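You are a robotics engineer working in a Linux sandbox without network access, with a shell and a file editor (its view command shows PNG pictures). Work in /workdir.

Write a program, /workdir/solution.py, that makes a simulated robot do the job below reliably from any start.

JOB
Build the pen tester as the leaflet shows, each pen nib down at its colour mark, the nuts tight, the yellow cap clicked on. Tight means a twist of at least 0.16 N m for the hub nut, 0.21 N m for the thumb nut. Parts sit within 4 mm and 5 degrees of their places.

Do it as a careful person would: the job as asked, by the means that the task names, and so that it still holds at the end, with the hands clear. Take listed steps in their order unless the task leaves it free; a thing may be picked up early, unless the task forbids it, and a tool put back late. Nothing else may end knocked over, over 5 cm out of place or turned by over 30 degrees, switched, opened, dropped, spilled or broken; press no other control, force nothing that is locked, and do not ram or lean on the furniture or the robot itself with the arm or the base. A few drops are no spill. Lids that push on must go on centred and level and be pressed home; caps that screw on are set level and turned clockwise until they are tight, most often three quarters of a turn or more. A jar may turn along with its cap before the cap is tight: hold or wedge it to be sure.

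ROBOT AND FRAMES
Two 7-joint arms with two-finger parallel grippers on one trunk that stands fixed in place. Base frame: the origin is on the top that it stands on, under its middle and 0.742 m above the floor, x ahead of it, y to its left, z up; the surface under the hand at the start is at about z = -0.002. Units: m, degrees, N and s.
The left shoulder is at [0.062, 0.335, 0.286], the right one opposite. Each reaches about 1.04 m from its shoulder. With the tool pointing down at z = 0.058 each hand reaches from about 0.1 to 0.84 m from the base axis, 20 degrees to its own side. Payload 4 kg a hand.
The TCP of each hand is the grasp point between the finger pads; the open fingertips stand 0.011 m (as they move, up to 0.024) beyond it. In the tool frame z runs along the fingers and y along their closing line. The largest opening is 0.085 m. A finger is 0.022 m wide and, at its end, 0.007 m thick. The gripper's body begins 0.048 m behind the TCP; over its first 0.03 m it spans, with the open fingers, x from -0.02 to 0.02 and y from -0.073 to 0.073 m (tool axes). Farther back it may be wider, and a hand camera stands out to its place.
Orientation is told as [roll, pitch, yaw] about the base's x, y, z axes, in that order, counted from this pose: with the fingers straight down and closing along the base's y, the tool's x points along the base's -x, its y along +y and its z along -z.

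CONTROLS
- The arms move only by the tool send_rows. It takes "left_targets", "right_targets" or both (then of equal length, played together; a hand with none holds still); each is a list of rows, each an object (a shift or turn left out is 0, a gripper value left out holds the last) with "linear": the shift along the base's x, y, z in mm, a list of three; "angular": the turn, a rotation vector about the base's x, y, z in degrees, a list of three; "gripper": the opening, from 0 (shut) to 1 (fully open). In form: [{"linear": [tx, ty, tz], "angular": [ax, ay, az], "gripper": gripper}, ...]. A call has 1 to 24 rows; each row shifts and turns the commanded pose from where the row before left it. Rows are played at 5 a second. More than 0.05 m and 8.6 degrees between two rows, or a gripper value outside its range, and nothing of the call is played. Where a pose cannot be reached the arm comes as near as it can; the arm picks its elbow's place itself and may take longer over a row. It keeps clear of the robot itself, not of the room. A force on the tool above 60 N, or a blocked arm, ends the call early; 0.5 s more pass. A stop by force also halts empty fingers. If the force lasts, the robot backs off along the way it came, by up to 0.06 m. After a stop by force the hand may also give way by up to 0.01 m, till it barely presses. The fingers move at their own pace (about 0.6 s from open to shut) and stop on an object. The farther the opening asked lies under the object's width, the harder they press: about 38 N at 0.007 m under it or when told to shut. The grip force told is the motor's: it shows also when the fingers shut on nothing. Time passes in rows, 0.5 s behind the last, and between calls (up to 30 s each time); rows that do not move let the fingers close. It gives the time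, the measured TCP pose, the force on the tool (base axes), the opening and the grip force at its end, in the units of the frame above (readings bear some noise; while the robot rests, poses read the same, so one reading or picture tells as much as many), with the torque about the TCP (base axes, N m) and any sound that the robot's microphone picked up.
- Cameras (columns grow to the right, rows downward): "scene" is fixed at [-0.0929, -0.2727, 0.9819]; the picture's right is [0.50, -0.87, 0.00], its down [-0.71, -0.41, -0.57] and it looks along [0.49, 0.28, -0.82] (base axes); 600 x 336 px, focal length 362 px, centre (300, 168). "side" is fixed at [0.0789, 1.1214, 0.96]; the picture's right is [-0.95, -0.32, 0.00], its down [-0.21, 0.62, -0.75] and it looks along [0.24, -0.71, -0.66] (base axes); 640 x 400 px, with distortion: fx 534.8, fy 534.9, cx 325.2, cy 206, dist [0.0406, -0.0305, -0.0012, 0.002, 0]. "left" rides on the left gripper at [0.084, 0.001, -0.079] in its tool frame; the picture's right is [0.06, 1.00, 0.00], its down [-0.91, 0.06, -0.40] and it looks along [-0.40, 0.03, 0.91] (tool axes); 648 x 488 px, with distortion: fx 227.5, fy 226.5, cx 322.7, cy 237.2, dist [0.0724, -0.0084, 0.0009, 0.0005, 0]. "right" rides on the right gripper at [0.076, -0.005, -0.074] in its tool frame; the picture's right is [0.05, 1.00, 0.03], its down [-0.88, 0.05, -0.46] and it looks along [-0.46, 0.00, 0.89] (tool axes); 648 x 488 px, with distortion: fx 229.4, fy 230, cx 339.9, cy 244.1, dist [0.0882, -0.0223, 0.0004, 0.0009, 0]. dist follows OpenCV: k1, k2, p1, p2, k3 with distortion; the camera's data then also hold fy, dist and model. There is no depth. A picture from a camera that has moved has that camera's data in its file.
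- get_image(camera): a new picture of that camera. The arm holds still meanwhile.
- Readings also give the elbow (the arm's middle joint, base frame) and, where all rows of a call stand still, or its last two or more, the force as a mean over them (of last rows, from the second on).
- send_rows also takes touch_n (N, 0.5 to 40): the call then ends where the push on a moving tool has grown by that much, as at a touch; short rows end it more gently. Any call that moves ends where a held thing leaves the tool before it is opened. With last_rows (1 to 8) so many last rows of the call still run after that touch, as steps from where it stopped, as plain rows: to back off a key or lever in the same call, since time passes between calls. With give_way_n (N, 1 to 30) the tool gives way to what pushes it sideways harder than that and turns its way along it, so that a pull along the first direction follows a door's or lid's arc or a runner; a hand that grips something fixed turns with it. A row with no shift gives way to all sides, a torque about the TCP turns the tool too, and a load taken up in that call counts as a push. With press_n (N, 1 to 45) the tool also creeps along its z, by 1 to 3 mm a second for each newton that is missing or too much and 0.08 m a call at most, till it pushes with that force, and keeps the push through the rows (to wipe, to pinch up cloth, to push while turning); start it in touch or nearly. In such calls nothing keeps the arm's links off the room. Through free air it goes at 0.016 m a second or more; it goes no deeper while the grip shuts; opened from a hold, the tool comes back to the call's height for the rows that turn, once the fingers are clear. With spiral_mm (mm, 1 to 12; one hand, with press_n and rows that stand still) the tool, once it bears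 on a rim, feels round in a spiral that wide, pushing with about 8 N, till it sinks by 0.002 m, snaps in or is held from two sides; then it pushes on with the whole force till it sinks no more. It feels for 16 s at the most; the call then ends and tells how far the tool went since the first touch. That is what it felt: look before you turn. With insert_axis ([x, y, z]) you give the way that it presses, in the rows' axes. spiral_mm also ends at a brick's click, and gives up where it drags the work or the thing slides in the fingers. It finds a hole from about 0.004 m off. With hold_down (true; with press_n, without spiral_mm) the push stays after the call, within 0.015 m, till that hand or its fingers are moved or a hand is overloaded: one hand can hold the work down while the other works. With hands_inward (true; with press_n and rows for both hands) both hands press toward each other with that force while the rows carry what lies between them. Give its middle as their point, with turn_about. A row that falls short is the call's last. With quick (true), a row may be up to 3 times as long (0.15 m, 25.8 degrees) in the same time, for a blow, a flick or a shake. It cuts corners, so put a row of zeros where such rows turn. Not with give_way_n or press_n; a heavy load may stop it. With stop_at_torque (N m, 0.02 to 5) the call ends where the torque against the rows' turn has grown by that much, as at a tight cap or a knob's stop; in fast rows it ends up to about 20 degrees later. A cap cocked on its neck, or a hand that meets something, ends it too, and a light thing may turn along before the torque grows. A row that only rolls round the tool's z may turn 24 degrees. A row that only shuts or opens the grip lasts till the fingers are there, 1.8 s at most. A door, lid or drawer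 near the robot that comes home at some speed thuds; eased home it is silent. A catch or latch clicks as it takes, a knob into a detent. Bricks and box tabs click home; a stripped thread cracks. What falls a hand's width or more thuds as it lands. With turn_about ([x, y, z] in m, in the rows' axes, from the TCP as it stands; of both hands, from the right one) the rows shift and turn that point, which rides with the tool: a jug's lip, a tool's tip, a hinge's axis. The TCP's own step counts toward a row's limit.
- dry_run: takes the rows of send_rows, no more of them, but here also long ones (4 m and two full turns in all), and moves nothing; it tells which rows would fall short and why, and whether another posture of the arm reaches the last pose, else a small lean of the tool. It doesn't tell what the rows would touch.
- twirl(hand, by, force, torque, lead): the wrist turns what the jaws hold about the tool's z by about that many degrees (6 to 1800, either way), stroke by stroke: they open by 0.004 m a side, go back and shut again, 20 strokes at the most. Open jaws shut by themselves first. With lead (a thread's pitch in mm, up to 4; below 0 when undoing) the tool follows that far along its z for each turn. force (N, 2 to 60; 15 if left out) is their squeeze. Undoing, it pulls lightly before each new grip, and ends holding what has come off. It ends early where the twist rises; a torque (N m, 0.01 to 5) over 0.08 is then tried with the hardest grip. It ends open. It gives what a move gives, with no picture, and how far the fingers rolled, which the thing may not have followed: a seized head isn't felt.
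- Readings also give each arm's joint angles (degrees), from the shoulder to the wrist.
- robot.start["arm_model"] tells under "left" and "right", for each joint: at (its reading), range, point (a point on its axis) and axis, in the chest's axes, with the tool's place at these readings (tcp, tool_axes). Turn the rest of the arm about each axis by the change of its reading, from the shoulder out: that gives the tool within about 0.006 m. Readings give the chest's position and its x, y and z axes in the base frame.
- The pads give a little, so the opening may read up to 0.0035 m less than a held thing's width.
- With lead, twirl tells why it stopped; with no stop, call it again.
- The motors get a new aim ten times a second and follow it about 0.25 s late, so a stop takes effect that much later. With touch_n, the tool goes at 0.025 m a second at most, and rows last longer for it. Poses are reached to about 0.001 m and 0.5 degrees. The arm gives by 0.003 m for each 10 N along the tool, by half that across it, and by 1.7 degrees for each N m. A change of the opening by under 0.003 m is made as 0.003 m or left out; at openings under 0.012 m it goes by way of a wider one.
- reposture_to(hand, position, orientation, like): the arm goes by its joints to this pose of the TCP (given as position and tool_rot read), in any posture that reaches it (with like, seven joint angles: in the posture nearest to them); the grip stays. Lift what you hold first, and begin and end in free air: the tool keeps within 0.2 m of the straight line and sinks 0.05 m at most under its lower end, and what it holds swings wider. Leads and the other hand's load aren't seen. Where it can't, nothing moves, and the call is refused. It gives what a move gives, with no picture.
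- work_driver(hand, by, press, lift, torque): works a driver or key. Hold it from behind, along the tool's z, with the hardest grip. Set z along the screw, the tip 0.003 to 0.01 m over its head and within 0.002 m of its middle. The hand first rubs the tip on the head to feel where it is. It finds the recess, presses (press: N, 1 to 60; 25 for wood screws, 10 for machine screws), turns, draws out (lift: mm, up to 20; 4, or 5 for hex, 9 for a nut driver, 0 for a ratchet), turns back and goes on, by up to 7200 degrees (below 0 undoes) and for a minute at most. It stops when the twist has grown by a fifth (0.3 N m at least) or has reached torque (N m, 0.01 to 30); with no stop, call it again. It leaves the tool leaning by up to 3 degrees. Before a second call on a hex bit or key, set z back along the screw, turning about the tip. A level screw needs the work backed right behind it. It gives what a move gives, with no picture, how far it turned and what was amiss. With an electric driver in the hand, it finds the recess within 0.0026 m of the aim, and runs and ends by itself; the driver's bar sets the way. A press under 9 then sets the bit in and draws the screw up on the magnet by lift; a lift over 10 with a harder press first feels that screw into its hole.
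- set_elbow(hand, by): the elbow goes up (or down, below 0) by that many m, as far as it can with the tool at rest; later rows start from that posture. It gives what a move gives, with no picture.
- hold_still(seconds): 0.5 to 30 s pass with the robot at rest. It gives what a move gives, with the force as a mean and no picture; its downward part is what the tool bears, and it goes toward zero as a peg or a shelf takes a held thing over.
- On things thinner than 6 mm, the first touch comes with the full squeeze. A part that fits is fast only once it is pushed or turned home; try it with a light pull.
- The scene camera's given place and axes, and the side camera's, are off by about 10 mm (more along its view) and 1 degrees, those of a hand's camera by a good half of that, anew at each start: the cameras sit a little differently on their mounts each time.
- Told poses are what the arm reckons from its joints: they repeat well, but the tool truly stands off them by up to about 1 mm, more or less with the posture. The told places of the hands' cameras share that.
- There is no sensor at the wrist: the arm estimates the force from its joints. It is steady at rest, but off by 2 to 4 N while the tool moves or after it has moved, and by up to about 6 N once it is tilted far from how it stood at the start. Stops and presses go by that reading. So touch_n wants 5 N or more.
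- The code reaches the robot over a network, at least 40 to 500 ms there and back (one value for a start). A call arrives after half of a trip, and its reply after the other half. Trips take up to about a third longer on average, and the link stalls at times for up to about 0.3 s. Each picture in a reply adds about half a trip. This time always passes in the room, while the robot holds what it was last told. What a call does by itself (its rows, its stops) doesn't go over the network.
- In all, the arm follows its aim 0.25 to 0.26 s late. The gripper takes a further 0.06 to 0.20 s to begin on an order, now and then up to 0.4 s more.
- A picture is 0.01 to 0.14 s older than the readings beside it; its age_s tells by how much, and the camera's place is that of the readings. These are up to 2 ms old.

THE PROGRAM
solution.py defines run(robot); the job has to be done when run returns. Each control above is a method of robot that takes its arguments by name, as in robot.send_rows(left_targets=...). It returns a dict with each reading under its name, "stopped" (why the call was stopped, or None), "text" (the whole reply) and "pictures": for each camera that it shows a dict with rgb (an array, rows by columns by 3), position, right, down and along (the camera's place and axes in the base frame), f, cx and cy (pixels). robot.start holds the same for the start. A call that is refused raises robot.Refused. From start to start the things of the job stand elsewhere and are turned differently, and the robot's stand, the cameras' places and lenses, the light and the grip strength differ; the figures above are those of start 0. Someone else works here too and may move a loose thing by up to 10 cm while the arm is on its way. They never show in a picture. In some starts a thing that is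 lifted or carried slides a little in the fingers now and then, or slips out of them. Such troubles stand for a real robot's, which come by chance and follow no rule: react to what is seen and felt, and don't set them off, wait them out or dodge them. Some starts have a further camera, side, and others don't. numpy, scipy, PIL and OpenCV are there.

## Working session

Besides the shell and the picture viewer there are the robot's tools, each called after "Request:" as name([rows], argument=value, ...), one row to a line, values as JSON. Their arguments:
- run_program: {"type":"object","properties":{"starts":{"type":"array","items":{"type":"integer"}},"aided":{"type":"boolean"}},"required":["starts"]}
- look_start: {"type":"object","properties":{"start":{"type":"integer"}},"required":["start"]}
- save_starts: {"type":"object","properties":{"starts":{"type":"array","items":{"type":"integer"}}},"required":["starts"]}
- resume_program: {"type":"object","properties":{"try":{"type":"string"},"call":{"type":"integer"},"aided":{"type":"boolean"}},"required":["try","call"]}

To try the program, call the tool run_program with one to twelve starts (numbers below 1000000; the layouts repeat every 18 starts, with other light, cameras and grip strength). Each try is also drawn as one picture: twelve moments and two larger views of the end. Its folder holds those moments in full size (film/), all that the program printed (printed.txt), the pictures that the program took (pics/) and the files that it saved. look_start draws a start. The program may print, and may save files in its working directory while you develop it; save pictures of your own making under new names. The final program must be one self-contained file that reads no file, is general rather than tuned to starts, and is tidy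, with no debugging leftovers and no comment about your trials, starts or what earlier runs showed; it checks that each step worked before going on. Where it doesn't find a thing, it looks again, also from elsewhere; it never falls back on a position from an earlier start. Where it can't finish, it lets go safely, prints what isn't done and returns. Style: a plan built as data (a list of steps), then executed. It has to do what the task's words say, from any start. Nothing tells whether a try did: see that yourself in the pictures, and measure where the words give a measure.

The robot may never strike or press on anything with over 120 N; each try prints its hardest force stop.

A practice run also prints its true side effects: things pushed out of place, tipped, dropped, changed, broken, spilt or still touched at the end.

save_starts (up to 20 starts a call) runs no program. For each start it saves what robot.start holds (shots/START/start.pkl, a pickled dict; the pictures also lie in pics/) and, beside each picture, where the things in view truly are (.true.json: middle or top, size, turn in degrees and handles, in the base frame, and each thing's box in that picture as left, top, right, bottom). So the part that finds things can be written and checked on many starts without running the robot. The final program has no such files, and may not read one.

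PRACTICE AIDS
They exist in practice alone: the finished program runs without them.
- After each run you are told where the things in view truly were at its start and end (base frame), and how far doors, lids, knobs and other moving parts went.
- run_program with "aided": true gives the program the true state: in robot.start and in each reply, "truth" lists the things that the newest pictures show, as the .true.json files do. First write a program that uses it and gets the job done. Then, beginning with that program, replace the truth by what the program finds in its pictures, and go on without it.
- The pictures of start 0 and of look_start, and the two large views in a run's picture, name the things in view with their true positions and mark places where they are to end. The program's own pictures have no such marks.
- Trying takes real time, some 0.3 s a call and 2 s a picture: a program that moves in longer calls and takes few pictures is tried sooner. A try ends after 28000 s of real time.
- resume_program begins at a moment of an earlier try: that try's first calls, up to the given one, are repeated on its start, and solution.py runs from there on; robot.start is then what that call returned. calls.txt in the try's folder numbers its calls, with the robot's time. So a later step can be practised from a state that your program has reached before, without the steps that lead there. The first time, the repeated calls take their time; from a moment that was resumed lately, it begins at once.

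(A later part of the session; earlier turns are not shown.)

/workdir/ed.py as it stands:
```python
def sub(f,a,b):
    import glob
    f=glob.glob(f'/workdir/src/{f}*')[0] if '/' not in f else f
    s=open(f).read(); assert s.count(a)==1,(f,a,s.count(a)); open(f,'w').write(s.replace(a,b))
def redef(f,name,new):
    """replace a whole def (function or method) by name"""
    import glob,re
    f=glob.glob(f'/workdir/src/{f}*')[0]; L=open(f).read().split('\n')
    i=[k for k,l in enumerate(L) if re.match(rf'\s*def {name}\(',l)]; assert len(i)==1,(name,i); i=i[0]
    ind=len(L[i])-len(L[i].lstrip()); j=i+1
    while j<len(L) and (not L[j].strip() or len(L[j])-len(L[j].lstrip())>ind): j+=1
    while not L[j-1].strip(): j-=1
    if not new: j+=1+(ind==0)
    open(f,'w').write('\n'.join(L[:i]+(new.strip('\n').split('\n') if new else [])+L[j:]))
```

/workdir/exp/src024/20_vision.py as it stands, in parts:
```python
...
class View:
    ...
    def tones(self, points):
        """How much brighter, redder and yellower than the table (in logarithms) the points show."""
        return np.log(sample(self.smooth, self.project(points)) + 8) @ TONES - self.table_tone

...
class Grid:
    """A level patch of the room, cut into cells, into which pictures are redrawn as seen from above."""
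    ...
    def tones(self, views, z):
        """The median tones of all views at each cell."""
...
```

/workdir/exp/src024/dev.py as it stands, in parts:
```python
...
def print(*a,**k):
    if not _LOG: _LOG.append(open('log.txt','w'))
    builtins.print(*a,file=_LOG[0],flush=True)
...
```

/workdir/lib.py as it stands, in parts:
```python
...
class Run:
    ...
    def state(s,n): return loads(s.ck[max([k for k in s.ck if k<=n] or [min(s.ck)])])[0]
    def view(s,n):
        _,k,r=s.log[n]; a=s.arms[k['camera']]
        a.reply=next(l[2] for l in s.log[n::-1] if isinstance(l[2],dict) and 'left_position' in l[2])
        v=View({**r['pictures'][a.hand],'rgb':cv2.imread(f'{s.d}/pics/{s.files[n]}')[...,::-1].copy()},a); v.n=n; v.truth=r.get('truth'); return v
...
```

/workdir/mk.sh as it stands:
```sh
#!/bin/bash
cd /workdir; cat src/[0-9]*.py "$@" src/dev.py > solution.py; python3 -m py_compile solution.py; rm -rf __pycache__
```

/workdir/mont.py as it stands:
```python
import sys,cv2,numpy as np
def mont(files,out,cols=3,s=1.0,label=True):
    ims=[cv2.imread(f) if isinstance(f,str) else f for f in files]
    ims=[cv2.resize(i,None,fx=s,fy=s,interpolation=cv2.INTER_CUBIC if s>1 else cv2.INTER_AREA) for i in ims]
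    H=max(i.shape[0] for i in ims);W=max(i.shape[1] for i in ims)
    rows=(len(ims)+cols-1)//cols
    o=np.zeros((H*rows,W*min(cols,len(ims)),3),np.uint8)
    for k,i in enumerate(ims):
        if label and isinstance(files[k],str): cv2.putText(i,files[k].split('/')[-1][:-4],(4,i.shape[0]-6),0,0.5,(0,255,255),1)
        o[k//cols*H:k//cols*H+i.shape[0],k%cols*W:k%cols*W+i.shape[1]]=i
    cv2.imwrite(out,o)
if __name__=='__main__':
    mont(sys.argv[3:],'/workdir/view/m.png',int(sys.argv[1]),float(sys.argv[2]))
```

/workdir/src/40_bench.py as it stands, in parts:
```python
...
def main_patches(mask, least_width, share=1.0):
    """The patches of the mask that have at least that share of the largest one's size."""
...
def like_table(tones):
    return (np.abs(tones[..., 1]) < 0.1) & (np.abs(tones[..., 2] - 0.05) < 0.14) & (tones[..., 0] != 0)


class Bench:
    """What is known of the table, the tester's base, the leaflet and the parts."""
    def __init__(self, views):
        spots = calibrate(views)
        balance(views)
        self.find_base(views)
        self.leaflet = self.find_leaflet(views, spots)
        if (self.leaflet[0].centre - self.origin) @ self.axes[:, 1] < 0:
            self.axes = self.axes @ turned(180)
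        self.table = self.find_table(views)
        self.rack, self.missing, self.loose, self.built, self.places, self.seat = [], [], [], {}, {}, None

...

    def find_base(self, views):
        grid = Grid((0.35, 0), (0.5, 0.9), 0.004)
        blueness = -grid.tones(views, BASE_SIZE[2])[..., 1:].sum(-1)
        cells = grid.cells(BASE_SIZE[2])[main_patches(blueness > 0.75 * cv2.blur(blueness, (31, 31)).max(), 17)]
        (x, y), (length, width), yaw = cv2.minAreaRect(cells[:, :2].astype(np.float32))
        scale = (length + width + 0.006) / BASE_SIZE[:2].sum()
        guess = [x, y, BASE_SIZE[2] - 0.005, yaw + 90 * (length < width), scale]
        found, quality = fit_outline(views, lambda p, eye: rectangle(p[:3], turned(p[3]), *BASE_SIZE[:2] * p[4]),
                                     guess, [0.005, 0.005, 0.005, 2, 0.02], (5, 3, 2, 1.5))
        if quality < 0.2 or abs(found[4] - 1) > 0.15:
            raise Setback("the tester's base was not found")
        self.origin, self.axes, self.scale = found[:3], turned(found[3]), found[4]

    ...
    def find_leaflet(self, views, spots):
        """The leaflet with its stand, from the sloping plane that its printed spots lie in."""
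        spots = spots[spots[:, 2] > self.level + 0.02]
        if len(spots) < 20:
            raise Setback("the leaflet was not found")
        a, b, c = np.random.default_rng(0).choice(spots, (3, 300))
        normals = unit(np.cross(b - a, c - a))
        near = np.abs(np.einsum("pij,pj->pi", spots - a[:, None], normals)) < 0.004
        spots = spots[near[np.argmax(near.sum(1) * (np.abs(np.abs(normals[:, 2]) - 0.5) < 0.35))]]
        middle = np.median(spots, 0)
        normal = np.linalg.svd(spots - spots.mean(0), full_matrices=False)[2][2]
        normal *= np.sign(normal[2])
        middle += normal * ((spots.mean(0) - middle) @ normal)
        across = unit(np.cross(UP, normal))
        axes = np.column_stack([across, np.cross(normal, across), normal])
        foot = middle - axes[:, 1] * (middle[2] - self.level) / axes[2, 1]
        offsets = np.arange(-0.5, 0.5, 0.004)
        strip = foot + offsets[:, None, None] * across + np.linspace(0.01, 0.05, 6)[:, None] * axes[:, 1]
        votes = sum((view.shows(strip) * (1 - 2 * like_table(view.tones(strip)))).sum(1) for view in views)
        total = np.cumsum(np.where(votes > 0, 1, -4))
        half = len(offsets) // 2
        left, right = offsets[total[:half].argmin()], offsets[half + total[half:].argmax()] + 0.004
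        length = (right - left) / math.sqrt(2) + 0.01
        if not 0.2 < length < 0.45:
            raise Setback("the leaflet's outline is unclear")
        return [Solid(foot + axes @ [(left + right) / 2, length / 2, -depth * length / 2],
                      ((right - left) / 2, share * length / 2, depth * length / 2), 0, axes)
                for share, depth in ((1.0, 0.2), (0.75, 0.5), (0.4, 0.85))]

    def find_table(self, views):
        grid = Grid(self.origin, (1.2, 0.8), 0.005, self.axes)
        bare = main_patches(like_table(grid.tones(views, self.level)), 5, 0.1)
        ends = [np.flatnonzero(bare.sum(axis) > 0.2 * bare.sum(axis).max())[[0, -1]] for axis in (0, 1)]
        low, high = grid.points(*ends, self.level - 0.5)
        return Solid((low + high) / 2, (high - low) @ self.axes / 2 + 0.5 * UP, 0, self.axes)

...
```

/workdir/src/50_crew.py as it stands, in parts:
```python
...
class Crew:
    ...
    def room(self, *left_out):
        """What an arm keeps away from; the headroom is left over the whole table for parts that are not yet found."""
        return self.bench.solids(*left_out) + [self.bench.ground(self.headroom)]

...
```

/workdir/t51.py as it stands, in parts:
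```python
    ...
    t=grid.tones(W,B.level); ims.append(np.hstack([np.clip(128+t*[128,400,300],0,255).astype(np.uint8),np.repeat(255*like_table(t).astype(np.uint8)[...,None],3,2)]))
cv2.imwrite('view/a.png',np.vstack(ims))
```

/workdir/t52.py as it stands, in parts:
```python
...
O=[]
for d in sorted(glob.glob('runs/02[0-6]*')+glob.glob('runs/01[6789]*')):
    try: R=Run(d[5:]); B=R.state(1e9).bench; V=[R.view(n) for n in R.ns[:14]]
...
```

```bash
cd /workdir && cat > t53.py <<'E'
from lib import *
ims=[]
for d in sorted(glob.glob('runs/02[0-6]*')+glob.glob('runs/01[6789]*')):
    try: R=Run(d[5:]); B=R.state(1e9).bench; V=[R.view(n) for n in R.ns[:14]]
    except Exception as e: continue
    grid = Grid(B.origin, (1.2, 0.8), 0.005, B.axes); t=grid.tones(V,B.level)
    m=cv2.morphologyEx(like_table(t).astype(np.uint8), cv2.MORPH_OPEN,cv2.getStructuringElement(cv2.MORPH_ELLIPSE, (5,5)))
    s=np.sort(cv2.connectedComponentsWithStats(m)[2][1:,4])[::-1]
    out=m.copy(); out[160-84:160+90,240-153:240+153]=0
    if out.sum()>500 or len(s)>1 and s[1]>0.04*s[0]:
        print(d,s[:4],out.sum(), np.median(t[out>0],0) if out.sum() else '',np.percentile(t[(m>0)&(out==0)][:,0],[1,10,50]))
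        if out.sum()>2000: ims.append(np.hstack([np.clip(128+t*[128,400,300],0,255).astype(np.uint8),np.repeat(255*m[...,None],3,2)]))
cv2.imwrite('view/a.png',np.vstack(ims[:3]))
E
python3 t53.py
```

```text
runs/016_start38 [22707 10638    30] 0  [-0.4009 -0.1204  0.1293]
runs/017_start49 [36931    99    98    96] 637 [ 0.1507 -0.0484 -0.0779] [-0.4533 -0.1338  0.1208]
runs/018_start57 [37357   410   229    58] 697 [ 0.0922 -0.0798 -0.0712] [-0.5841 -0.1475  0.0985]
runs/020_start72 [39871   350   205   150] 921 [-0.1084 -0.0601 -0.0763] [-0.4701 -0.1288  0.1048]
runs/020_start74 [57959  1097   312    73] 20957 [ 0.4344 -0.0774 -0.0726] [-0.4718 -0.1335  0.1183]
runs/022_start71 [38535   991   444   369] 2503 [-0.2252 -0.0851 -0.0784] [-0.6194 -0.2088  0.0104]
runs/026_start1 [41152   579   560   389] 3395 [ 0.0983 -0.0762 -0.0803] [-0.5794 -0.2041  0.0719]
runs/026_start12 [41422   342   215   155] 766 [-0.2192 -0.0591 -0.0677] [-0.4089 -0.143   0.0552]
runs/026_start2 [23363 10556] 0  [-0.4453 -0.1481  0.1384]
```

View /workdir/view/a.png

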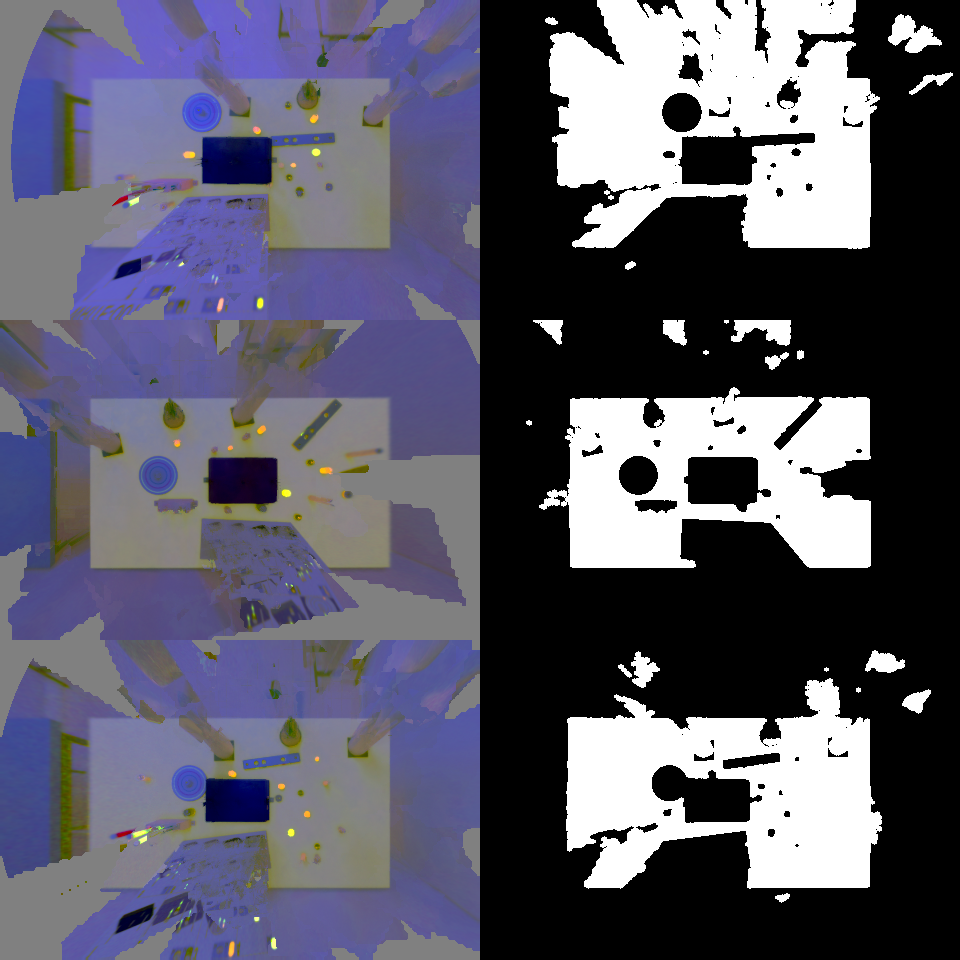

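```bash
cd /workdir && grep -n -A14 "^def balance" src/20_vision.py; cat > t54.py <<'E'
from lib import *
T={}
for d in sorted(glob.glob('runs/02[0-6]*')+glob.glob('runs/01[56789]*')):
    try: R=Run(d[5:]); B=R.state(1e9).bench; V=[R.view(n) for n in R.ns[:14]]
    except Exception as e: continue
    grid = Grid(B.origin, (1.2, 0.8), 0.005, B.axes); T[d[5:]]=grid.tones(V,B.level).astype(np.float16)
pickle.dump(T,open('cache/tones.pkl','wb'))
m=np.zeros((320,480),bool); m[160-78:160+84,240-146:240+146]=1; o=np.ones((320,480),bool); o[160-84:160+90,240-153:240+153]=0
O=[]
for k,t in T.items():
    t=t.astype(np.float32); a=t[m&like_table(t)]; b=t[o&(t[...,0]!=0)]
    O.append((np.percentile(b[:,2],90),k,np.percentile(a[:,2],[3,10,50,97]),np.percentile(b[:,2],[50,90,99]),np.percentile(a[:,1],[3,50,97]),np.percentile(b[:,1],[50,90,99])))
O.sort(key=lambda o:-o[0])
for x in O[:8]+O[-3:]: print(*[np.round(y,3) if not isinstance(y,str) else y for y in x[1:]])
print(np.min([x[2] for x in O],0),np.min([x[4] for x in O],0))
E
python3 t54.py
```

```text
226:def balance(views):
227-    """Find the table's colour in each camera from the ground before the robot."""
228-    ground = Grid((0.25, 0), (0.2, 0.45), 0.03).cells(0.0)
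229-    for hand in SIDE:
230-        own = [view for view in views if view.hand == hand]
231-        own[0].table_tone += np.median(np.concatenate([view.tones(ground)[view.shows(ground)] for view in own]), 0)
232-
233-
234-class Grid:
235-    """A level patch of the room, cut into cells, into which pictures are redrawn as seen from above."""
236-
237-    def __init__(self, centre, half, step, axes=None):
238-        self.centre, self.step = np.array([centre[0], centre[1], 0.0]), step
239-        self.axes = np.eye(3) if axes is None else axes
240-        self.size = tuple(8 * math.ceil(reach / step / 4) for reach in half)
020_start74 [-0.067 -0.022  0.009  0.027] [-0.113 -0.07  -0.046] [-0.078  0.006  0.019] [-0.098 -0.075 -0.064]
026_start1 [-0.058 -0.022  0.004  0.02 ] [-0.122 -0.097 -0.06 ] [-0.061  0.002  0.016] [-0.093 -0.081 -0.062]
022_start71 [-0.061 -0.013  0.025  0.042] [-0.136 -0.099 -0.073] [-0.075  0.01   0.022] [-0.117 -0.093 -0.079]
018_start57 [-0.067 -0.019  0.011  0.034] [-0.148 -0.113 -0.083] [-0.077  0.006  0.022] [-0.118 -0.093 -0.083]
023_start94 [-0.037 -0.003  0.021  0.035] [-0.176 -0.117 -0.092] [-0.011  0.009  0.02 ] [-0.082 -0.052 -0.032]
024_start94 [-0.037 -0.003  0.02   0.035] [-0.176 -0.117 -0.093] [-0.01   0.009  0.02 ] [-0.082 -0.052 -0.031]
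026_start12 [-0.066 -0.013  0.018  0.029] [-0.147 -0.119 -0.082] [-0.055  0.007  0.016] [-0.09  -0.074 -0.062]
017_start49 [-0.046 -0.026  0.004  0.032] [-0.163 -0.124 -0.087] [-0.029  0.002  0.018] [-0.088 -0.063 -0.047]
026_start25 [-0.018  0.002  0.054  0.086] [-0.353 -0.321 -0.284] [-0.005  0.006  0.019] [-0.017  0.021  0.031]
025_start25 [-0.019  0.002  0.054  0.086] [-0.353 -0.321 -0.286] [-0.005  0.006  0.019] [-0.017  0.022  0.032]
017_start47 [-0.015  0.007  0.082  0.116] [-0.382 -0.355 -0.307] [-0.005  0.004  0.018] [-0.025 -0.009  0.008]
[-0.0735 -0.0579  0.0031  0.0199] [-0.0807  0.0002  0.0097]
```

```bash
cd /workdir && python3 - <<'E'
from ed import *
redef('40','like_table','')
sub('40','''        self.find_base(views)
''','''        self.find_base(views)
        self.room_hue = np.percentile(Grid(self.origin, (1.2, 0.8), 0.02, self.axes).tones(views, 0.0)[..., 2], 25)
''')
sub('40','''    def find_base(self, views):''','''    def like_table(self, tones):
        """Which tones are those of the table, which is yellower than the room."""
        light, red, yellow = np.moveaxis(tones, -1, 0)
        return (light != 0) & (np.abs(red) < 0.1) & (yellow > 0.28 * self.room_hue) & (yellow < 0.19)

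    def find_base(self, views):''')
sub('40','(1 - 2 * like_table(','(1 - 2 * self.like_table(')
sub('40','main_patches(like_table(','main_patches(self.like_table(')
E
cat > t52.py <<'E'
from lib import *
O=[]
for d in sorted(glob.glob('runs/02[0-6]*')+glob.glob('runs/01[6789]*'))[int(sys.argv[1])::2]:
    try: R=Run(d[5:]); B0=R.state(1e9).bench
    except Exception as e: continue
    for a in R.arms.values(): a.camera_fix[:]=0; a.table_tone[:]=0
    V=[R.view(n) for n in R.ns[:14]]
    try: B=Bench(V)
    except Exception as e: print(d,e); continue
    T=B.table; c=(T.centre-B.origin)@B.axes; h=T.half; o=(100*np.array([c[0]-h[0],c[0]+h[0],c[1]-h[1],c[1]+h[1],2*B.leaflet[0].half[0],2*B0.leaflet[0].half[0],2*B.leaflet[0].half[0]/B.scale])).round(); O.append(o)
    if np.abs(o[:4]-[-75,75,-41,44]).max()>2 or abs(o[4]-o[5])>1: print(d,o,flush=True)
print(len(O),np.min(O,0),np.max(O,0))
E
(OMP_NUM_THREADS=1 python3 t52.py 0 > /tmp/a0.txt 2>&1 &) ; OMP_NUM_THREADS=1 timeout 560 python3 t52.py 1 2>&1 | tail; sleep 10; tail /tmp/a0.txt
```

```text
46 [-75.  74. -41.  43.  40.  39.  38.] [-73.  75. -40.  44.  46.  46.  48.]
46 [-75.  74. -41.  43.  40.  39.  37.] [-74.  75. -40.  44.  46.  46.  48.]
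```

```bash
cd /workdir && ./mk.sh
```

```text
(no output)
```

Request:
run_program(starts=[2,1008,1016,1017,1019,1021,1023,1024,1025], aided=true)

```text
start 2: the program ran to its end; ended at 1608 s after 699 calls; force stops 0; side effects: none; picture: runs/027_start2/film.png
truly, at the start (base frame, m): drive wheel middle [0.461, 0.003, 0.012], turned -7.0 degrees; thrust bearing middle [0.427, -0.138, 0.005], turned 96.0 degrees; test plate middle [0.111, 0.517, 0.011], turned -120.0 degrees; pillar middle [0.34, 0.105, 0.038], turned -3.0 degrees; pillar middle [0.44, 0.154, 0.038], turned -34.0 degrees; pen bridge middle [0.206, 0.004, 0.005], turned -98.0 degrees; guide bush middle [0.322, -0.083, 0.016], turned -111.0 degrees; test pen middle [0.468, 0.623, 0.078], turned -94.0 degrees; pen weight middle [0.178, 0.236, 0.011], turned 39.0 degrees; guide bush middle [0.572, 0.632, 0.016], turned -80.0 degrees; test pen middle [0.467, 0.563, 0.078], turned -94.0 degrees; pen weight middle [0.323, 0.554, 0.011], turned -17.0 degrees; guide bush middle [0.454, 0.842, 0.016], turned 123.0 degrees; test pen middle [0.473, 0.682, 0.078], turned -94.0 degrees; pen weight middle [0.103, -0.037, 0.011], turned 28.0 degrees; shaft cap middle [0.335, 0.044, 0.007], turned -107.0 degrees
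truly, at the end (base frame, m): drive wheel middle [0.248, 0.226, 0.05], turned 39.0 degrees; thrust bearing middle [0.331, 0.312, 0.042], turned 172.0 degrees; test plate middle [0.331, 0.312, 0.062], turned -150.0 degrees; pillar middle [0.321, 0.178, 0.076], turned 3.0 degrees; pillar middle [0.341, 0.446, 0.076], turned -29.0 degrees; pen bridge middle [0.331, 0.312, 0.123], turned -94.0 degrees; guide bush middle [0.335, 0.356, 0.122], turned -66.0 degrees; test pen middle [0.338, 0.395, 0.129], turned -98.0 degrees; pen weight middle [0.328, 0.249, 0.201], turned 25.0 degrees; guide bush middle [0.327, 0.249, 0.122], turned -93.0 degrees; test pen middle [0.335, 0.356, 0.129], turned -129.0 degrees; pen weight middle [0.337, 0.356, 0.201], turned -51.0 degrees; guide bush middle [0.338, 0.396, 0.122], turned 39.0 degrees; test pen middle [0.327, 0.249, 0.129], turned -98.0 degrees; pen weight middle [0.338, 0.394, 0.201], turned 115.0 degrees; shaft cap middle [0.248, 0.226, 0.073], turned -71.0 degrees
#133 fit plate at the spindle: the plate is no longer where it was
BUILT
real 1422 cpu 91

start 1008: the program ran to its end; ended at 1658 s after 805 calls; force stops 0; side effects: none; picture: runs/027_start1008/film.png
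truly, at the start (base frame, m): drive wheel middle [0.336, -0.368, 0.011], turned -31.0 degrees; thrust bearing middle [0.119, 0.151, 0.004], turned -176.0 degrees; test plate middle [0.376, 0.463, 0.01], turned -101.0 degrees; pillar middle [0.505, 0.193, 0.034], turned -71.0 degrees; pillar middle [0.4, -0.375, 0.034], turned -108.0 degrees; pen bridge middle [0.183, -0.106, 0.004], turned 77.0 degrees; guide bush middle [0.341, -0.142, 0.014], turned -175.0 degrees; test pen middle [0.552, 0.435, 0.069], turned -104.0 degrees; pen weight middle [0.432, -0.29, 0.01], turned 49.0 degrees; guide bush middle [0.283, -0.193, 0.014], turned 103.0 degrees; test pen middle [0.539, 0.384, 0.069], turned -104.0 degrees; pen weight middle [0.272, -0.12, 0.01], turned 172.0 degrees; guide bush middle [0.691, 0.347, 0.014], turned 107.0 degrees; test pen middle [0.561, 0.487, 0.069], turned -104.0 degrees; pen weight middle [0.538, 0.219, 0.01], turned -175.0 degrees; shaft cap middle [0.216, 0.178, 0.006], turned -28.0 degrees
truly, at the end (base frame, m): drive wheel middle [0.276, 0.088, 0.044], turned -96.0 degrees; thrust bearing middle [0.362, 0.152, 0.037], turned 151.0 degrees; test plate middle [0.361, 0.152, 0.055], turned -104.0 degrees; pillar middle [0.391, 0.269, 0.068], turned -85.0 degrees; pillar middle [0.332, 0.036, 0.068], turned -51.0 degrees; pen bridge middle [0.362, 0.152, 0.109], turned -104.0 degrees; guide bush middle [0.348, 0.097, 0.108], turned -169.0 degrees; test pen middle [0.379, 0.225, 0.115], turned -138.0 degrees; pen weight middle [0.38, 0.227, 0.179], turned 15.0 degrees; guide bush middle [0.37, 0.189, 0.108], turned 109.0 degrees; test pen middle [0.37, 0.189, 0.115], turned -158.0 degrees; pen weight middle [0.37, 0.19, 0.179], turned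 -112.0 degrees; guide bush middle [0.379, 0.225, 0.108], turned 123.0 degrees; test pen middle [0.347, 0.097, 0.115], turned -146.0 degrees; pen weight middle [0.346, 0.097, 0.179], turned -178.0 degrees; shaft cap middle [0.277, 0.089, 0.065], turned -41.0 degrees
#145 fit wheel at the shaft: the wheel is no longer where it was
BUILT
real 1616 cpu 107

start 1016: the program ran to its end; ended at 1458 s after 700 calls; force stops 0; side effects: none; picture: runs/027_start1016/film.png
truly, at the start (base frame, m): drive wheel middle [0.172, 0.766, 0.008], turned -82.0 degrees; thrust bearing middle [0.495, 0.062, 0.001], turned -91.0 degrees; test plate middle [0.095, 0.584, 0.007], turned -142.0 degrees; pillar middle [0.319, -0.04, 0.033], turned -81.0 degrees; pillar middle [0.399, -0.147, 0.033], turned 150.0 degrees; pen bridge middle [0.22, -0.019, 0.001], turned -79.0 degrees; guide bush middle [0.287, 0.65, 0.012], turned -166.0 degrees; test pen middle [0.364, 0.633, 0.07], turned -84.0 degrees; pen weight middle [0.253, 0.098, 0.007], turned 93.0 degrees; guide bush middle [0.292, 0.488, 0.012], turned 163.0 degrees; test pen middle [0.373, 0.578, 0.07], turned -84.0 degrees; pen weight middle [0.167, 0.16, 0.007], turned -164.0 degrees; guide bush middle [0.06, -0.07, 0.012], turned -142.0 degrees; test pen middle [0.358, 0.689, 0.07], turned -84.0 degrees; pen weight middle [0.358, 0.078, 0.007], turned -124.0 degrees; shaft cap middle [0.118, -0.013, 0.003], turned 54.0 degrees
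truly, at the end (base frame, m): drive wheel middle [0.22, 0.209, 0.043], turned 123.0 degrees; thrust bearing middle [0.282, 0.304, 0.036], turned -55.0 degrees; test plate middle [0.283, 0.304, 0.055], turned 132.0 degrees; pillar middle [0.27, 0.431, 0.068], turned 64.0 degrees; pillar middle [0.295, 0.176, 0.068], turned -154.0 degrees; pen bridge middle [0.283, 0.304, 0.113], turned -84.0 degrees; guide bush middle [0.287, 0.65, 0.012], turned -166.0 degrees; test pen middle [0.364, 0.633, 0.07], turned -84.0 degrees; pen weight middle [0.253, 0.098, 0.007], turned 93.0 degrees; guide bush middle [0.292, 0.488, 0.012], turned 163.0 degrees; test pen middle [0.373, 0.578, 0.07], turned -84.0 degrees; pen weight middle [0.167, 0.16, 0.007], turned -164.0 degrees; guide bush middle [0.06, -0.07, 0.012], turned -142.0 degrees; test pen middle [0.358, 0.689, 0.07], turned -84.0 degrees; pen weight middle [0.358, 0.078, 0.007], turned -124.0 degrees; shaft cap middle [0.22, 0.209, 0.066], turned 40.0 degrees
#296 fit cap at the shaft: the cap is no longer where it was
#310 fit cap at the shaft: the cap is no longer where it was
#672 read marks: the colour marks could not be read
#674 read marks: the colour marks could not be read
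#676 read marks: the colour marks could not be read
#678 read marks: the colour marks could not be read
#680 read marks: the colour marks could not be read
#682 read marks: the colour marks could not be read
#684 read marks: the colour marks could not be read
#686 read marks: the colour marks could not be read
#688 read marks: the colour marks could not be read
#690 read marks: the colour marks could not be read
#692 read marks: the colour marks could not be read
#694 read marks: the colour marks could not be read
real 1428 cpu 159

start 1017: the program ran to its end; ended at 1465 s after 702 calls; force stops 0; side effects: none; picture: runs/027_start1017/film.png
truly, at the start (base frame, m): drive wheel middle [0.797, 0.64, 0.01], turned 153.0 degrees; thrust bearing middle [0.19, -0.053, 0.003], turned 109.0 degrees; test plate middle [0.482, 0.53, 0.009], turned -16.0 degrees; pillar middle [0.295, -0.064, 0.036], turned 121.0 degrees; pillar middle [0.336, -0.239, 0.036], turned -125.0 degrees; pen bridge middle [0.219, 0.186, 0.003], turned -126.0 degrees; guide bush middle [0.37, 0.042, 0.015], turned -19.0 degrees; test pen middle [0.765, 0.362, 0.074], turned -136.0 degrees; pen weight middle [0.41, -0.021, 0.009], turned -76.0 degrees; guide bush middle [0.217, -0.121, 0.015], turned -147.0 degrees; test pen middle [0.724, 0.322, 0.074], turned -136.0 degrees; pen weight middle [0.28, -0.008, 0.009], turned 169.0 degrees; guide bush middle [0.797, 0.491, 0.015], turned -84.0 degrees; test pen middle [0.807, 0.403, 0.074], turned -136.0 degrees; pen weight middle [0.109, -0.165, 0.009], turned 161.0 degrees; shaft cap middle [0.633, 0.41, 0.005], turned 136.0 degrees
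truly, at the end (base frame, m): drive wheel middle [0.34, 0.213, 0.047], turned -3.0 degrees; thrust bearing middle [0.455, 0.223, 0.04], turned -148.0 degrees; test plate middle [0.455, 0.224, 0.059], turned -82.0 degrees; pillar middle [0.549, 0.315, 0.073], turned 165.0 degrees; pillar middle [0.361, 0.132, 0.073], turned -70.0 degrees; pen bridge middle [0.455, 0.224, 0.118], turned -136.0 degrees; guide bush middle [0.411, 0.18, 0.117], turned 15.0 degrees; test pen middle [0.514, 0.28, 0.124], turned -91.0 degrees; pen weight middle [0.409, 0.178, 0.195], turned -32.0 degrees; guide bush middle [0.485, 0.254, 0.117], turned -62.0 degrees; test pen middle [0.485, 0.254, 0.125], turned -171.0 degrees; pen weight middle [0.484, 0.254, 0.195], turned 174.0 degrees; guide bush middle [0.514, 0.281, 0.117], turned 148.0 degrees; test pen middle [0.41, 0.18, 0.124], turned -111.0 degrees; pen weight middle [0.514, 0.278, 0.195], turned -22.0 degrees; shaft cap middle [0.339, 0.213, 0.07], turned 100.0 degrees
#670 fit weight at the red mark: the weight is no longer where it was
BUILT
real 1610 cpu 143

start 1019: the program ran to its end; ended at 1675 s after 779 calls; force stops 0; side effects: none; picture: runs/027_start1019/film.png
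truly, at the start (base frame, m): drive wheel middle [0.175, -0.184, 0.009], turned 165.0 degrees; thrust bearing middle [0.208, -0.551, 0.002], turned -46.0 degrees; test plate middle [0.176, 0.131, 0.008], turned -88.0 degrees; pillar middle [0.617, -0.396, 0.035], turned -64.0 degrees; pillar middle [0.369, -0.641, 0.035], turned 135.0 degrees; pen bridge middle [0.283, -0.505, 0.002], turned -81.0 degrees; guide bush middle [0.347, -0.362, 0.013], turned 119.0 degrees; test pen middle [0.425, 0.17, 0.074], turned -82.0 degrees; pen weight middle [0.467, -0.525, 0.008], turned 39.0 degrees; guide bush middle [0.125, -0.036, 0.013], turned 10.0 degrees; test pen middle [0.432, 0.112, 0.074], turned -82.0 degrees; pen weight middle [0.169, -0.293, 0.008], turned -28.0 degrees; guide bush middle [0.308, 0.327, 0.013], turned -91.0 degrees; test pen middle [0.417, 0.228, 0.074], turned -82.0 degrees; pen weight middle [0.343, 0.07, 0.008], turned 3.0 degrees; shaft cap middle [0.403, -0.341, 0.004], turned -29.0 degrees
truly, at the end (base frame, m): drive wheel middle [0.289, -0.263, 0.046], turned -168.0 degrees; test plate middle [0.351, -0.161, 0.058], turned -101.0 degrees; pillar middle [0.334, -0.029, 0.073], turned -46.0 degrees; pillar middle [0.368, -0.293, 0.073], turned 153.0 degrees; pen bridge middle [0.351, -0.161, 0.119], turned -83.0 degrees; guide bush middle [0.359, -0.223, 0.118], turned 137.0 degrees; test pen middle [0.339, -0.078, 0.125], turned -113.0 degrees; pen weight middle [0.338, -0.078, 0.196], turned 46.0 degrees; guide bush middle [0.345, -0.119, 0.118], turned -1.0 degrees; test pen middle [0.345, -0.119, 0.125], turned -125.0 degrees; pen weight middle [0.343, -0.119, 0.196], turned -20.0 degrees; guide bush middle [0.339, -0.079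, 0.118], turned -147.0 degrees; test pen middle [0.359, -0.223, 0.125], turned -84.0 degrees; pen weight middle [0.36, -0.223, 0.196], turned -59.0 degrees; shaft cap middle [0.289, -0.262, 0.07], turned 20.0 degrees; hub nut middle [0.351, -0.162, 0.079], turned 153.0 degrees
#188 fit cap at the shaft: the cap is no longer where it was
BUILT
real 1572 cpu 118

start 1021: the program ran to its end; ended at 1489 s after 770 calls; force stops 0; side effects: none; picture: runs/027_start1021/film.png
truly, at the start (base frame, m): drive wheel middle [0.424, -0.256, 0.007], turned -152.0 degrees; thrust bearing middle [0.483, -0.098, 0.0], turned -89.0 degrees; test plate middle [0.39, 0.534, 0.006], turned 1.0 degrees; pillar middle [0.264, 0.077, 0.03], turned -150.0 degrees; pillar middle [0.18, 0.066, 0.03], turned 51.0 degrees; pen bridge middle [0.131, 0.23, 0.0], turned 81.0 degrees; guide bush middle [0.22, -0.071, 0.01], turned -96.0 degrees; test pen middle [0.518, 0.523, 0.064], turned -104.0 degrees; pen weight middle [0.208, 0.594, 0.006], turned -121.0 degrees; guide bush middle [0.319, -0.083, 0.01], turned -48.0 degrees; test pen middle [0.505, 0.472, 0.064], turned -104.0 degrees; pen weight middle [0.471, -0.041, 0.006], turned 139.0 degrees; guide bush middle [0.468, 0.393, 0.01], turned -132.0 degrees; test pen middle [0.53, 0.574, 0.064], turned -104.0 degrees; pen weight middle [0.241, -0.015, 0.006], turned -1.0 degrees; shaft cap middle [0.52, 0.664, 0.002], turned 139.0 degrees
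truly, at the end (base frame, m): drive wheel middle [0.243, 0.177, 0.04], turned -116.0 degrees; thrust bearing middle [0.327, 0.241, 0.033], turned -52.0 degrees; test plate middle [0.327, 0.24, 0.05], turned -92.0 degrees; pillar middle [0.356, 0.356, 0.063], turned -65.0 degrees; pillar middle [0.299, 0.125, 0.063], turned 46.0 degrees; pen bridge middle [0.328, 0.24, 0.105], turned -104.0 degrees; guide bush middle [0.346, 0.312, 0.104], turned 29.0 degrees; test pen middle [0.346, 0.311, 0.11], turned -139.0 degrees; pen weight middle [0.346, 0.31, 0.173], turned -126.0 degrees; guide bush middle [0.337, 0.277, 0.104], turned -13.0 degrees; test pen middle [0.337, 0.277, 0.11], turned -129.0 degrees; pen weight middle [0.338, 0.275, 0.173], turned 175.0 degrees; guide bush middle [0.314, 0.185, 0.104], turned 165.0 degrees; test pen middle [0.314, 0.185, 0.11], turned 171.0 degrees; pen weight middle [0.311, 0.184, 0.173], turned 37.0 degrees; shaft cap middle [0.243, 0.177, 0.061], turned 38.0 degrees
#247 fit hub nut at the spindle: there is no clear way for the arm
BUILT
real 1594 cpu 147

start 1023: the program ran to its end; ended at 1620 s after 805 calls; force stops 0; side effects: none; picture: runs/027_start1023/film.png
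truly, at the start (base frame, m): drive wheel middle [0.186, -0.061, 0.009], turned 85.0 degrees; thrust bearing middle [0.268, -0.446, 0.002], turned 77.0 degrees; test plate middle [0.231, 0.153, 0.008], turned -76.0 degrees; pillar middle [0.401, -0.337, 0.031], turned -42.0 degrees; pillar middle [0.3, -0.392, 0.031], turned 109.0 degrees; pen bridge middle [0.04, -0.528, 0.002], turned -136.0 degrees; guide bush middle [0.409, -0.435, 0.012], turned -115.0 degrees; test pen middle [0.452, 0.085, 0.065], turned -98.0 degrees; pen weight middle [0.385, 0.251, 0.008], turned -154.0 degrees; guide bush middle [0.155, -0.515, 0.012], turned -127.0 degrees; test pen middle [0.445, 0.034, 0.065], turned -98.0 degrees; pen weight middle [0.408, -0.259, 0.008], turned 41.0 degrees; guide bush middle [0.332, 0.272, 0.012], turned 4.0 degrees; test pen middle [0.46, 0.135, 0.065], turned -98.0 degrees; pen weight middle [0.327, -0.747, 0.008], turned -163.0 degrees; shaft cap middle [0.139, -0.307, 0.004], turned 49.0 degrees
truly, at the end (base frame, m): drive wheel middle [0.215, -0.284, 0.041], turned 47.0 degrees; thrust bearing middle [0.292, -0.215, 0.035], turned 179.0 degrees; test plate middle [0.292, -0.215, 0.051], turned -74.0 degrees; pillar middle [0.309, -0.1, 0.064], turned -40.0 degrees; pillar middle [0.274, -0.33, 0.064], turned 121.0 degrees; pen bridge middle [0.291, -0.215, 0.104], turned -98.0 degrees; guide bush middle [0.283, -0.269, 0.103], turned -55.0 degrees; test pen middle [0.302, -0.143, 0.109], turned -135.0 degrees; pen weight middle [0.296, -0.179, 0.171], turned -144.0 degrees; guide bush middle [0.296, -0.178, 0.103], turned -36.0 degrees; test pen middle [0.296, -0.178, 0.109], turned -136.0 degrees; pen weight middle [0.281, -0.27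, 0.171], turned 91.0 degrees; guide bush middle [0.301, -0.143, 0.103], turned -94.0 degrees; test pen middle [0.282, -0.269, 0.11], turned 174.0 degrees; pen weight middle [0.304, -0.144, 0.171], turned -61.0 degrees; shaft cap middle [0.215, -0.284, 0.061], turned 93.0 degrees
#696 fit weight at the green mark: the weight did not go down to its place
#706 fit weight at the green mark: the weight is no longer where it was
BUILT
real 1556 cpu 116

start 1024: the program ran to its end; ended at 561 s after 251 calls; force stops 0; side effects: none; picture: runs/027_start1024/film.png
truly, at the start (base frame, m): drive wheel middle [0.359, 0.431, 0.006], turned 51.0 degrees; thrust bearing middle [0.135, -0.048, -0.001], turned -10.0 degrees; test plate middle [0.504, 0.65, 0.005], turned 104.0 degrees; pillar middle [0.145, -0.266, 0.03], turned 141.0 degrees; pillar middle [0.334, 0.0, 0.03], turned 13.0 degrees; pen bridge middle [-0.034, 0.107, -0.001], turned 50.0 degrees; guide bush middle [0.073, 0.057, 0.006], turned -125.0 degrees; test pen middle [0.635, 0.296, 0.065], turned -137.0 degrees; pen weight middle [0.24, -0.041, 0.005], turned 163.0 degrees; guide bush middle [0.631, 0.419, 0.01], turned 108.0 degrees; test pen middle [0.595, 0.259, 0.065], turned -137.0 degrees; pen weight middle [0.702, 0.279, 0.005], turned 149.0 degrees; guide bush middle [0.176, -0.089, 0.01], turned -150.0 degrees; test pen middle [0.674, 0.333, 0.065], turned -137.0 degrees; pen weight middle [0.204, 0.248, 0.005], turned 55.0 degrees; shaft cap middle [-0.024, -0.109, 0.001], turned 75.0 degrees
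truly, at the end (base frame, m): drive wheel middle [0.214, 0.154, 0.04], turned -6.0 degrees; thrust bearing middle [0.322, 0.162, 0.033], turned 4.0 degrees; test plate middle [0.323, 0.163, 0.051], turned 37.0 degrees; pillar middle [0.145, -0.266, 0.03], turned 141.0 degrees; pillar middle [0.334, 0.0, 0.03], turned 13.0 degrees; pen bridge middle [-0.034, 0.107, -0.001], turned 50.0 degrees; guide bush middle [0.073, 0.057, 0.006], turned -125.0 degrees; test pen middle [0.635, 0.296, 0.065], turned -137.0 degrees; pen weight middle [0.24, -0.041, 0.005], turned 163.0 degrees; guide bush middle [0.631, 0.419, 0.01], turned 108.0 degrees; test pen middle [0.595, 0.259, 0.065], turned -137.0 degrees; pen weight middle [0.702, 0.279, 0.005], turned 149.0 degrees; guide bush middle [0.176, -0.089, 0.01], turned -150.0 degrees; test pen middle [0.674, 0.333, 0.065], turned -137.0 degrees; pen weight middle [0.204, 0.248, 0.005], turned 55.0 degrees; shaft cap middle [0.214, 0.154, 0.062], turned 69.0 degrees
#241 fit hub nut at the spindle: there is no clear way for the arm
#243 fit hub nut at the spindle: there is no clear way for the arm
#243 fit hub nut at the spindle: there is no clear way for the arm
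#245 fit hub nut at the spindle: there is no clear way for the arm
#247 fit hub nut at the spindle: there is no clear way for the arm
#249 fit hub nut at the spindle: there is no clear way for the arm
#249 fit hub nut at the spindle: there is no clear way for the arm
#249 fit hub nut at the spindle: there is no clear way for the arm
#249 fit hub nut at the spindle: there is no clear way for the arm
#249 fit hub nut at the spindle: there is no clear way for the arm
#249 fit hub nut at the spindle: there is no clear way for the arm
#249 fit hub nut at the spindle: there is no clear way for the arm
real 738 cpu 182

start 1025: the program ran to its end; ended at 1585 s after 703 calls; force stops 0; side effects: none; picture: runs/027_start1025/film.png
truly, at the start (base frame, m): drive wheel middle [0.523, -0.32, 0.005], turned 169.0 degrees; thrust bearing middle [0.555, -0.75, -0.003], turned -165.0 degrees; test plate middle [0.261, 0.138, 0.004], turned -162.0 degrees; pillar middle [0.535, -0.579, 0.031], turned 167.0 degrees; pillar middle [0.369, -0.806, 0.031], turned -45.0 degrees; pen bridge middle [0.19, -0.681, -0.003], turned -124.0 degrees; guide bush middle [0.202, -0.158, 0.009], turned 91.0 degrees; test pen middle [0.417, 0.082, 0.069], turned -78.0 degrees; pen weight middle [0.128, 0.012, 0.004], turned -71.0 degrees; guide bush middle [0.175, -0.32, 0.009], turned 64.0 degrees; test pen middle [0.43, 0.025, 0.069], turned -78.0 degrees; pen weight middle [0.416, -0.666, 0.004], turned 20.0 degrees; guide bush middle [0.496, -0.157, 0.009], turned -153.0 degrees; test pen middle [0.404, 0.139, 0.069], turned -78.0 degrees; pen weight middle [0.156, -0.406, 0.004], turned -61.0 degrees; shaft cap middle [0.207, -0.239, -0.001], turned -95.0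 degrees
truly, at the end (base frame, m): drive wheel middle [0.319, -0.36, 0.042], turned -178.0 degrees; thrust bearing middle [0.372, -0.255, 0.035], turned -62.0 degrees; test plate middle [0.372, -0.254, 0.054], turned 101.0 degrees; pillar middle [0.344, -0.125, 0.068], turned 180.0 degrees; pillar middle [0.401, -0.384, 0.068], turned -13.0 degrees; pen bridge middle [0.373, -0.255, 0.114], turned -78.0 degrees; guide bush middle [0.363, -0.213, 0.113], turned 84.0 degrees; test pen middle [0.355, -0.173, 0.121], turned -115.0 degrees; pen weight middle [0.362, -0.213, 0.192], turned 41.0 degrees; guide bush middle [0.355, -0.173, 0.113], turned -52.0 degrees; test pen middle [0.362, -0.213, 0.121], turned -85.0 degrees; pen weight middle [0.355, -0.171, 0.192], turned 43.0 degrees; guide bush middle [0.386, -0.316, 0.113], turned 171.0 degrees; test pen middle [0.386, -0.316, 0.121], turned -95.0 degrees; pen weight middle [0.385, -0.317, 0.192], turned 1.0 degrees; shaft cap middle [0.319, -0.36, 0.065], turned 7.0 degrees
#171 fit cap at the shaft: the cap is no longer where it was
BUILT
real 1634 cpu 164
```

```bash
cd /workdir && ls && wc -l src/*.py && grep -n "marks" runs/027_start1016/log.txt | head -20
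```

```text
after.py
cache
cap.py
cl.sh
ed.py
elb.py
ep.py
exp
fake.py
fin.py
fin2.py
final.py
gr.py
lib.py
lv.py
mk.sh
mont.py
o1.txt
o2.txt
p1.py
p2.py
p3.py
p4.py
p5.py
p6.py
pens.py
pics
res.py
runs
shots
show.py
slips.py
sm.py
solution.py
src
start0
t.py
t2.py
t20.py
t21.py
t22.py
t23.py
t24.py
t25.py
t26.py
t27.py
t28.py
t3.py
t30.py
t31.py
t4.py
t40.py
t41.py
t42.py
t43.py
t44.py
t45.py
t46.py
t47.py
t48.py
t49.py
t5.py
t50.py
t51.py
t52.py
t53.py
t54.py
t6.py
t7.py
t8.py
tmp.py
tq.py
tq2.py
tr.py
tri0.py
view
yaw.py
    85 src/00_head.py
   175 src/10_geometry.py
   281 src/20_vision.py
   264 src/30_arm.py
   299 src/35_part.py
   194 src/40_bench.py
   159 src/45_search.py
   164 src/50_crew.py
   221 src/55_handling.py
   255 src/60_builder.py
    41 src/70_plan.py
    97 src/dev.py
  2235 total
848:===== Step(action='read_marks', part=None, place=None) try 0 call 669
852:   marks [[0.0, 0.0, 1.0], [0.0, 0.0, 0.0], [0.0, 0.0, 0.0]] [array([-0.37, -0.35, -0.49], dtype=float32), array([ 0.23, -0.01, -0.18], dtype=float32), array([-0.94, -0.74, -0.07], dtype=float32)]
853:read marks: the colour marks could not be read
854:===== Step(action='read_marks', part=None, place=None) try 1 call 672
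857:   marks [[0.0, 0.0, 1.0], [0.0, 0.0, 0.0], [0.0, 0.0, 0.0]] [array([-0.27, -0.35, -0.49], dtype=float32), array([ 0.35, -0.01, -0.17], dtype=float32), array([-0.82, -0.74, -0.06], dtype=float32)]
858:read marks: the colour marks could not be read
859:===== Step(action='read_marks', part=None, place=None) try 2 call 674
862:   marks [[0.0, 0.0, 1.0], [0.0, 0.0, 0.0], [0.0, 0.0, 0.0]] [array([-0.29, -0.36, -0.5 ], dtype=float32), array([ 0.34, -0.01, -0.18], dtype=float32), array([-0.84, -0.74, -0.07], dtype=float32)]
863:read marks: the colour marks could not be read
864:===== Step(action='read_marks', part=None, place=None) try 3 call 676
867:   marks [[0.0, 0.0, 1.0], [0.0, 0.0, 0.0], [0.0, 0.0, 0.0]] [array([-0.26, -0.36, -0.49], dtype=float32), array([ 0.38, -0.01, -0.17], dtype=float32), array([-0.82, -0.75, -0.07], dtype=float32)]
868:read marks: the colour marks could not be read
869:===== Step(action='read_marks', part=None, place=None) try 4 call 678
872:   marks [[0.0, 0.0, 1.0], [0.0, 0.0, 0.0], [0.0, 0.0, 0.0]] [array([-0.27, -0.35, -0.48], dtype=float32), array([ 0.35, -0.01, -0.18], dtype=float32), array([-0.82, -0.73, -0.07], dtype=float32)]
873:read marks: the colour marks could not be read
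874:===== Step(action='read_marks', part=None, place=None) try 5 call 680
877:   marks [[0.0, 0.0, 1.0], [0.0, 0.0, 0.0], [0.0, 0.0, 0.0]] [array([-0.31, -0.36, -0.5 ], dtype=float32), array([ 0.32, -0.02, -0.17], dtype=float32), array([-0.85, -0.74, -0.07], dtype=float32)]
878:read marks: the colour marks could not be read
879:===== Step(action='read_marks', part=None, place=None) try 6 call 682
882:   marks [[0.0, 0.0, 1.0], [0.0, 0.0, 0.0], [0.0, 0.0, 0.0]] [array([-0.27, -0.36, -0.5 ], dtype=float32), array([ 0.35, -0.01, -0.17], dtype=float32), array([-0.81, -0.73, -0.07], dtype=float32)]
```

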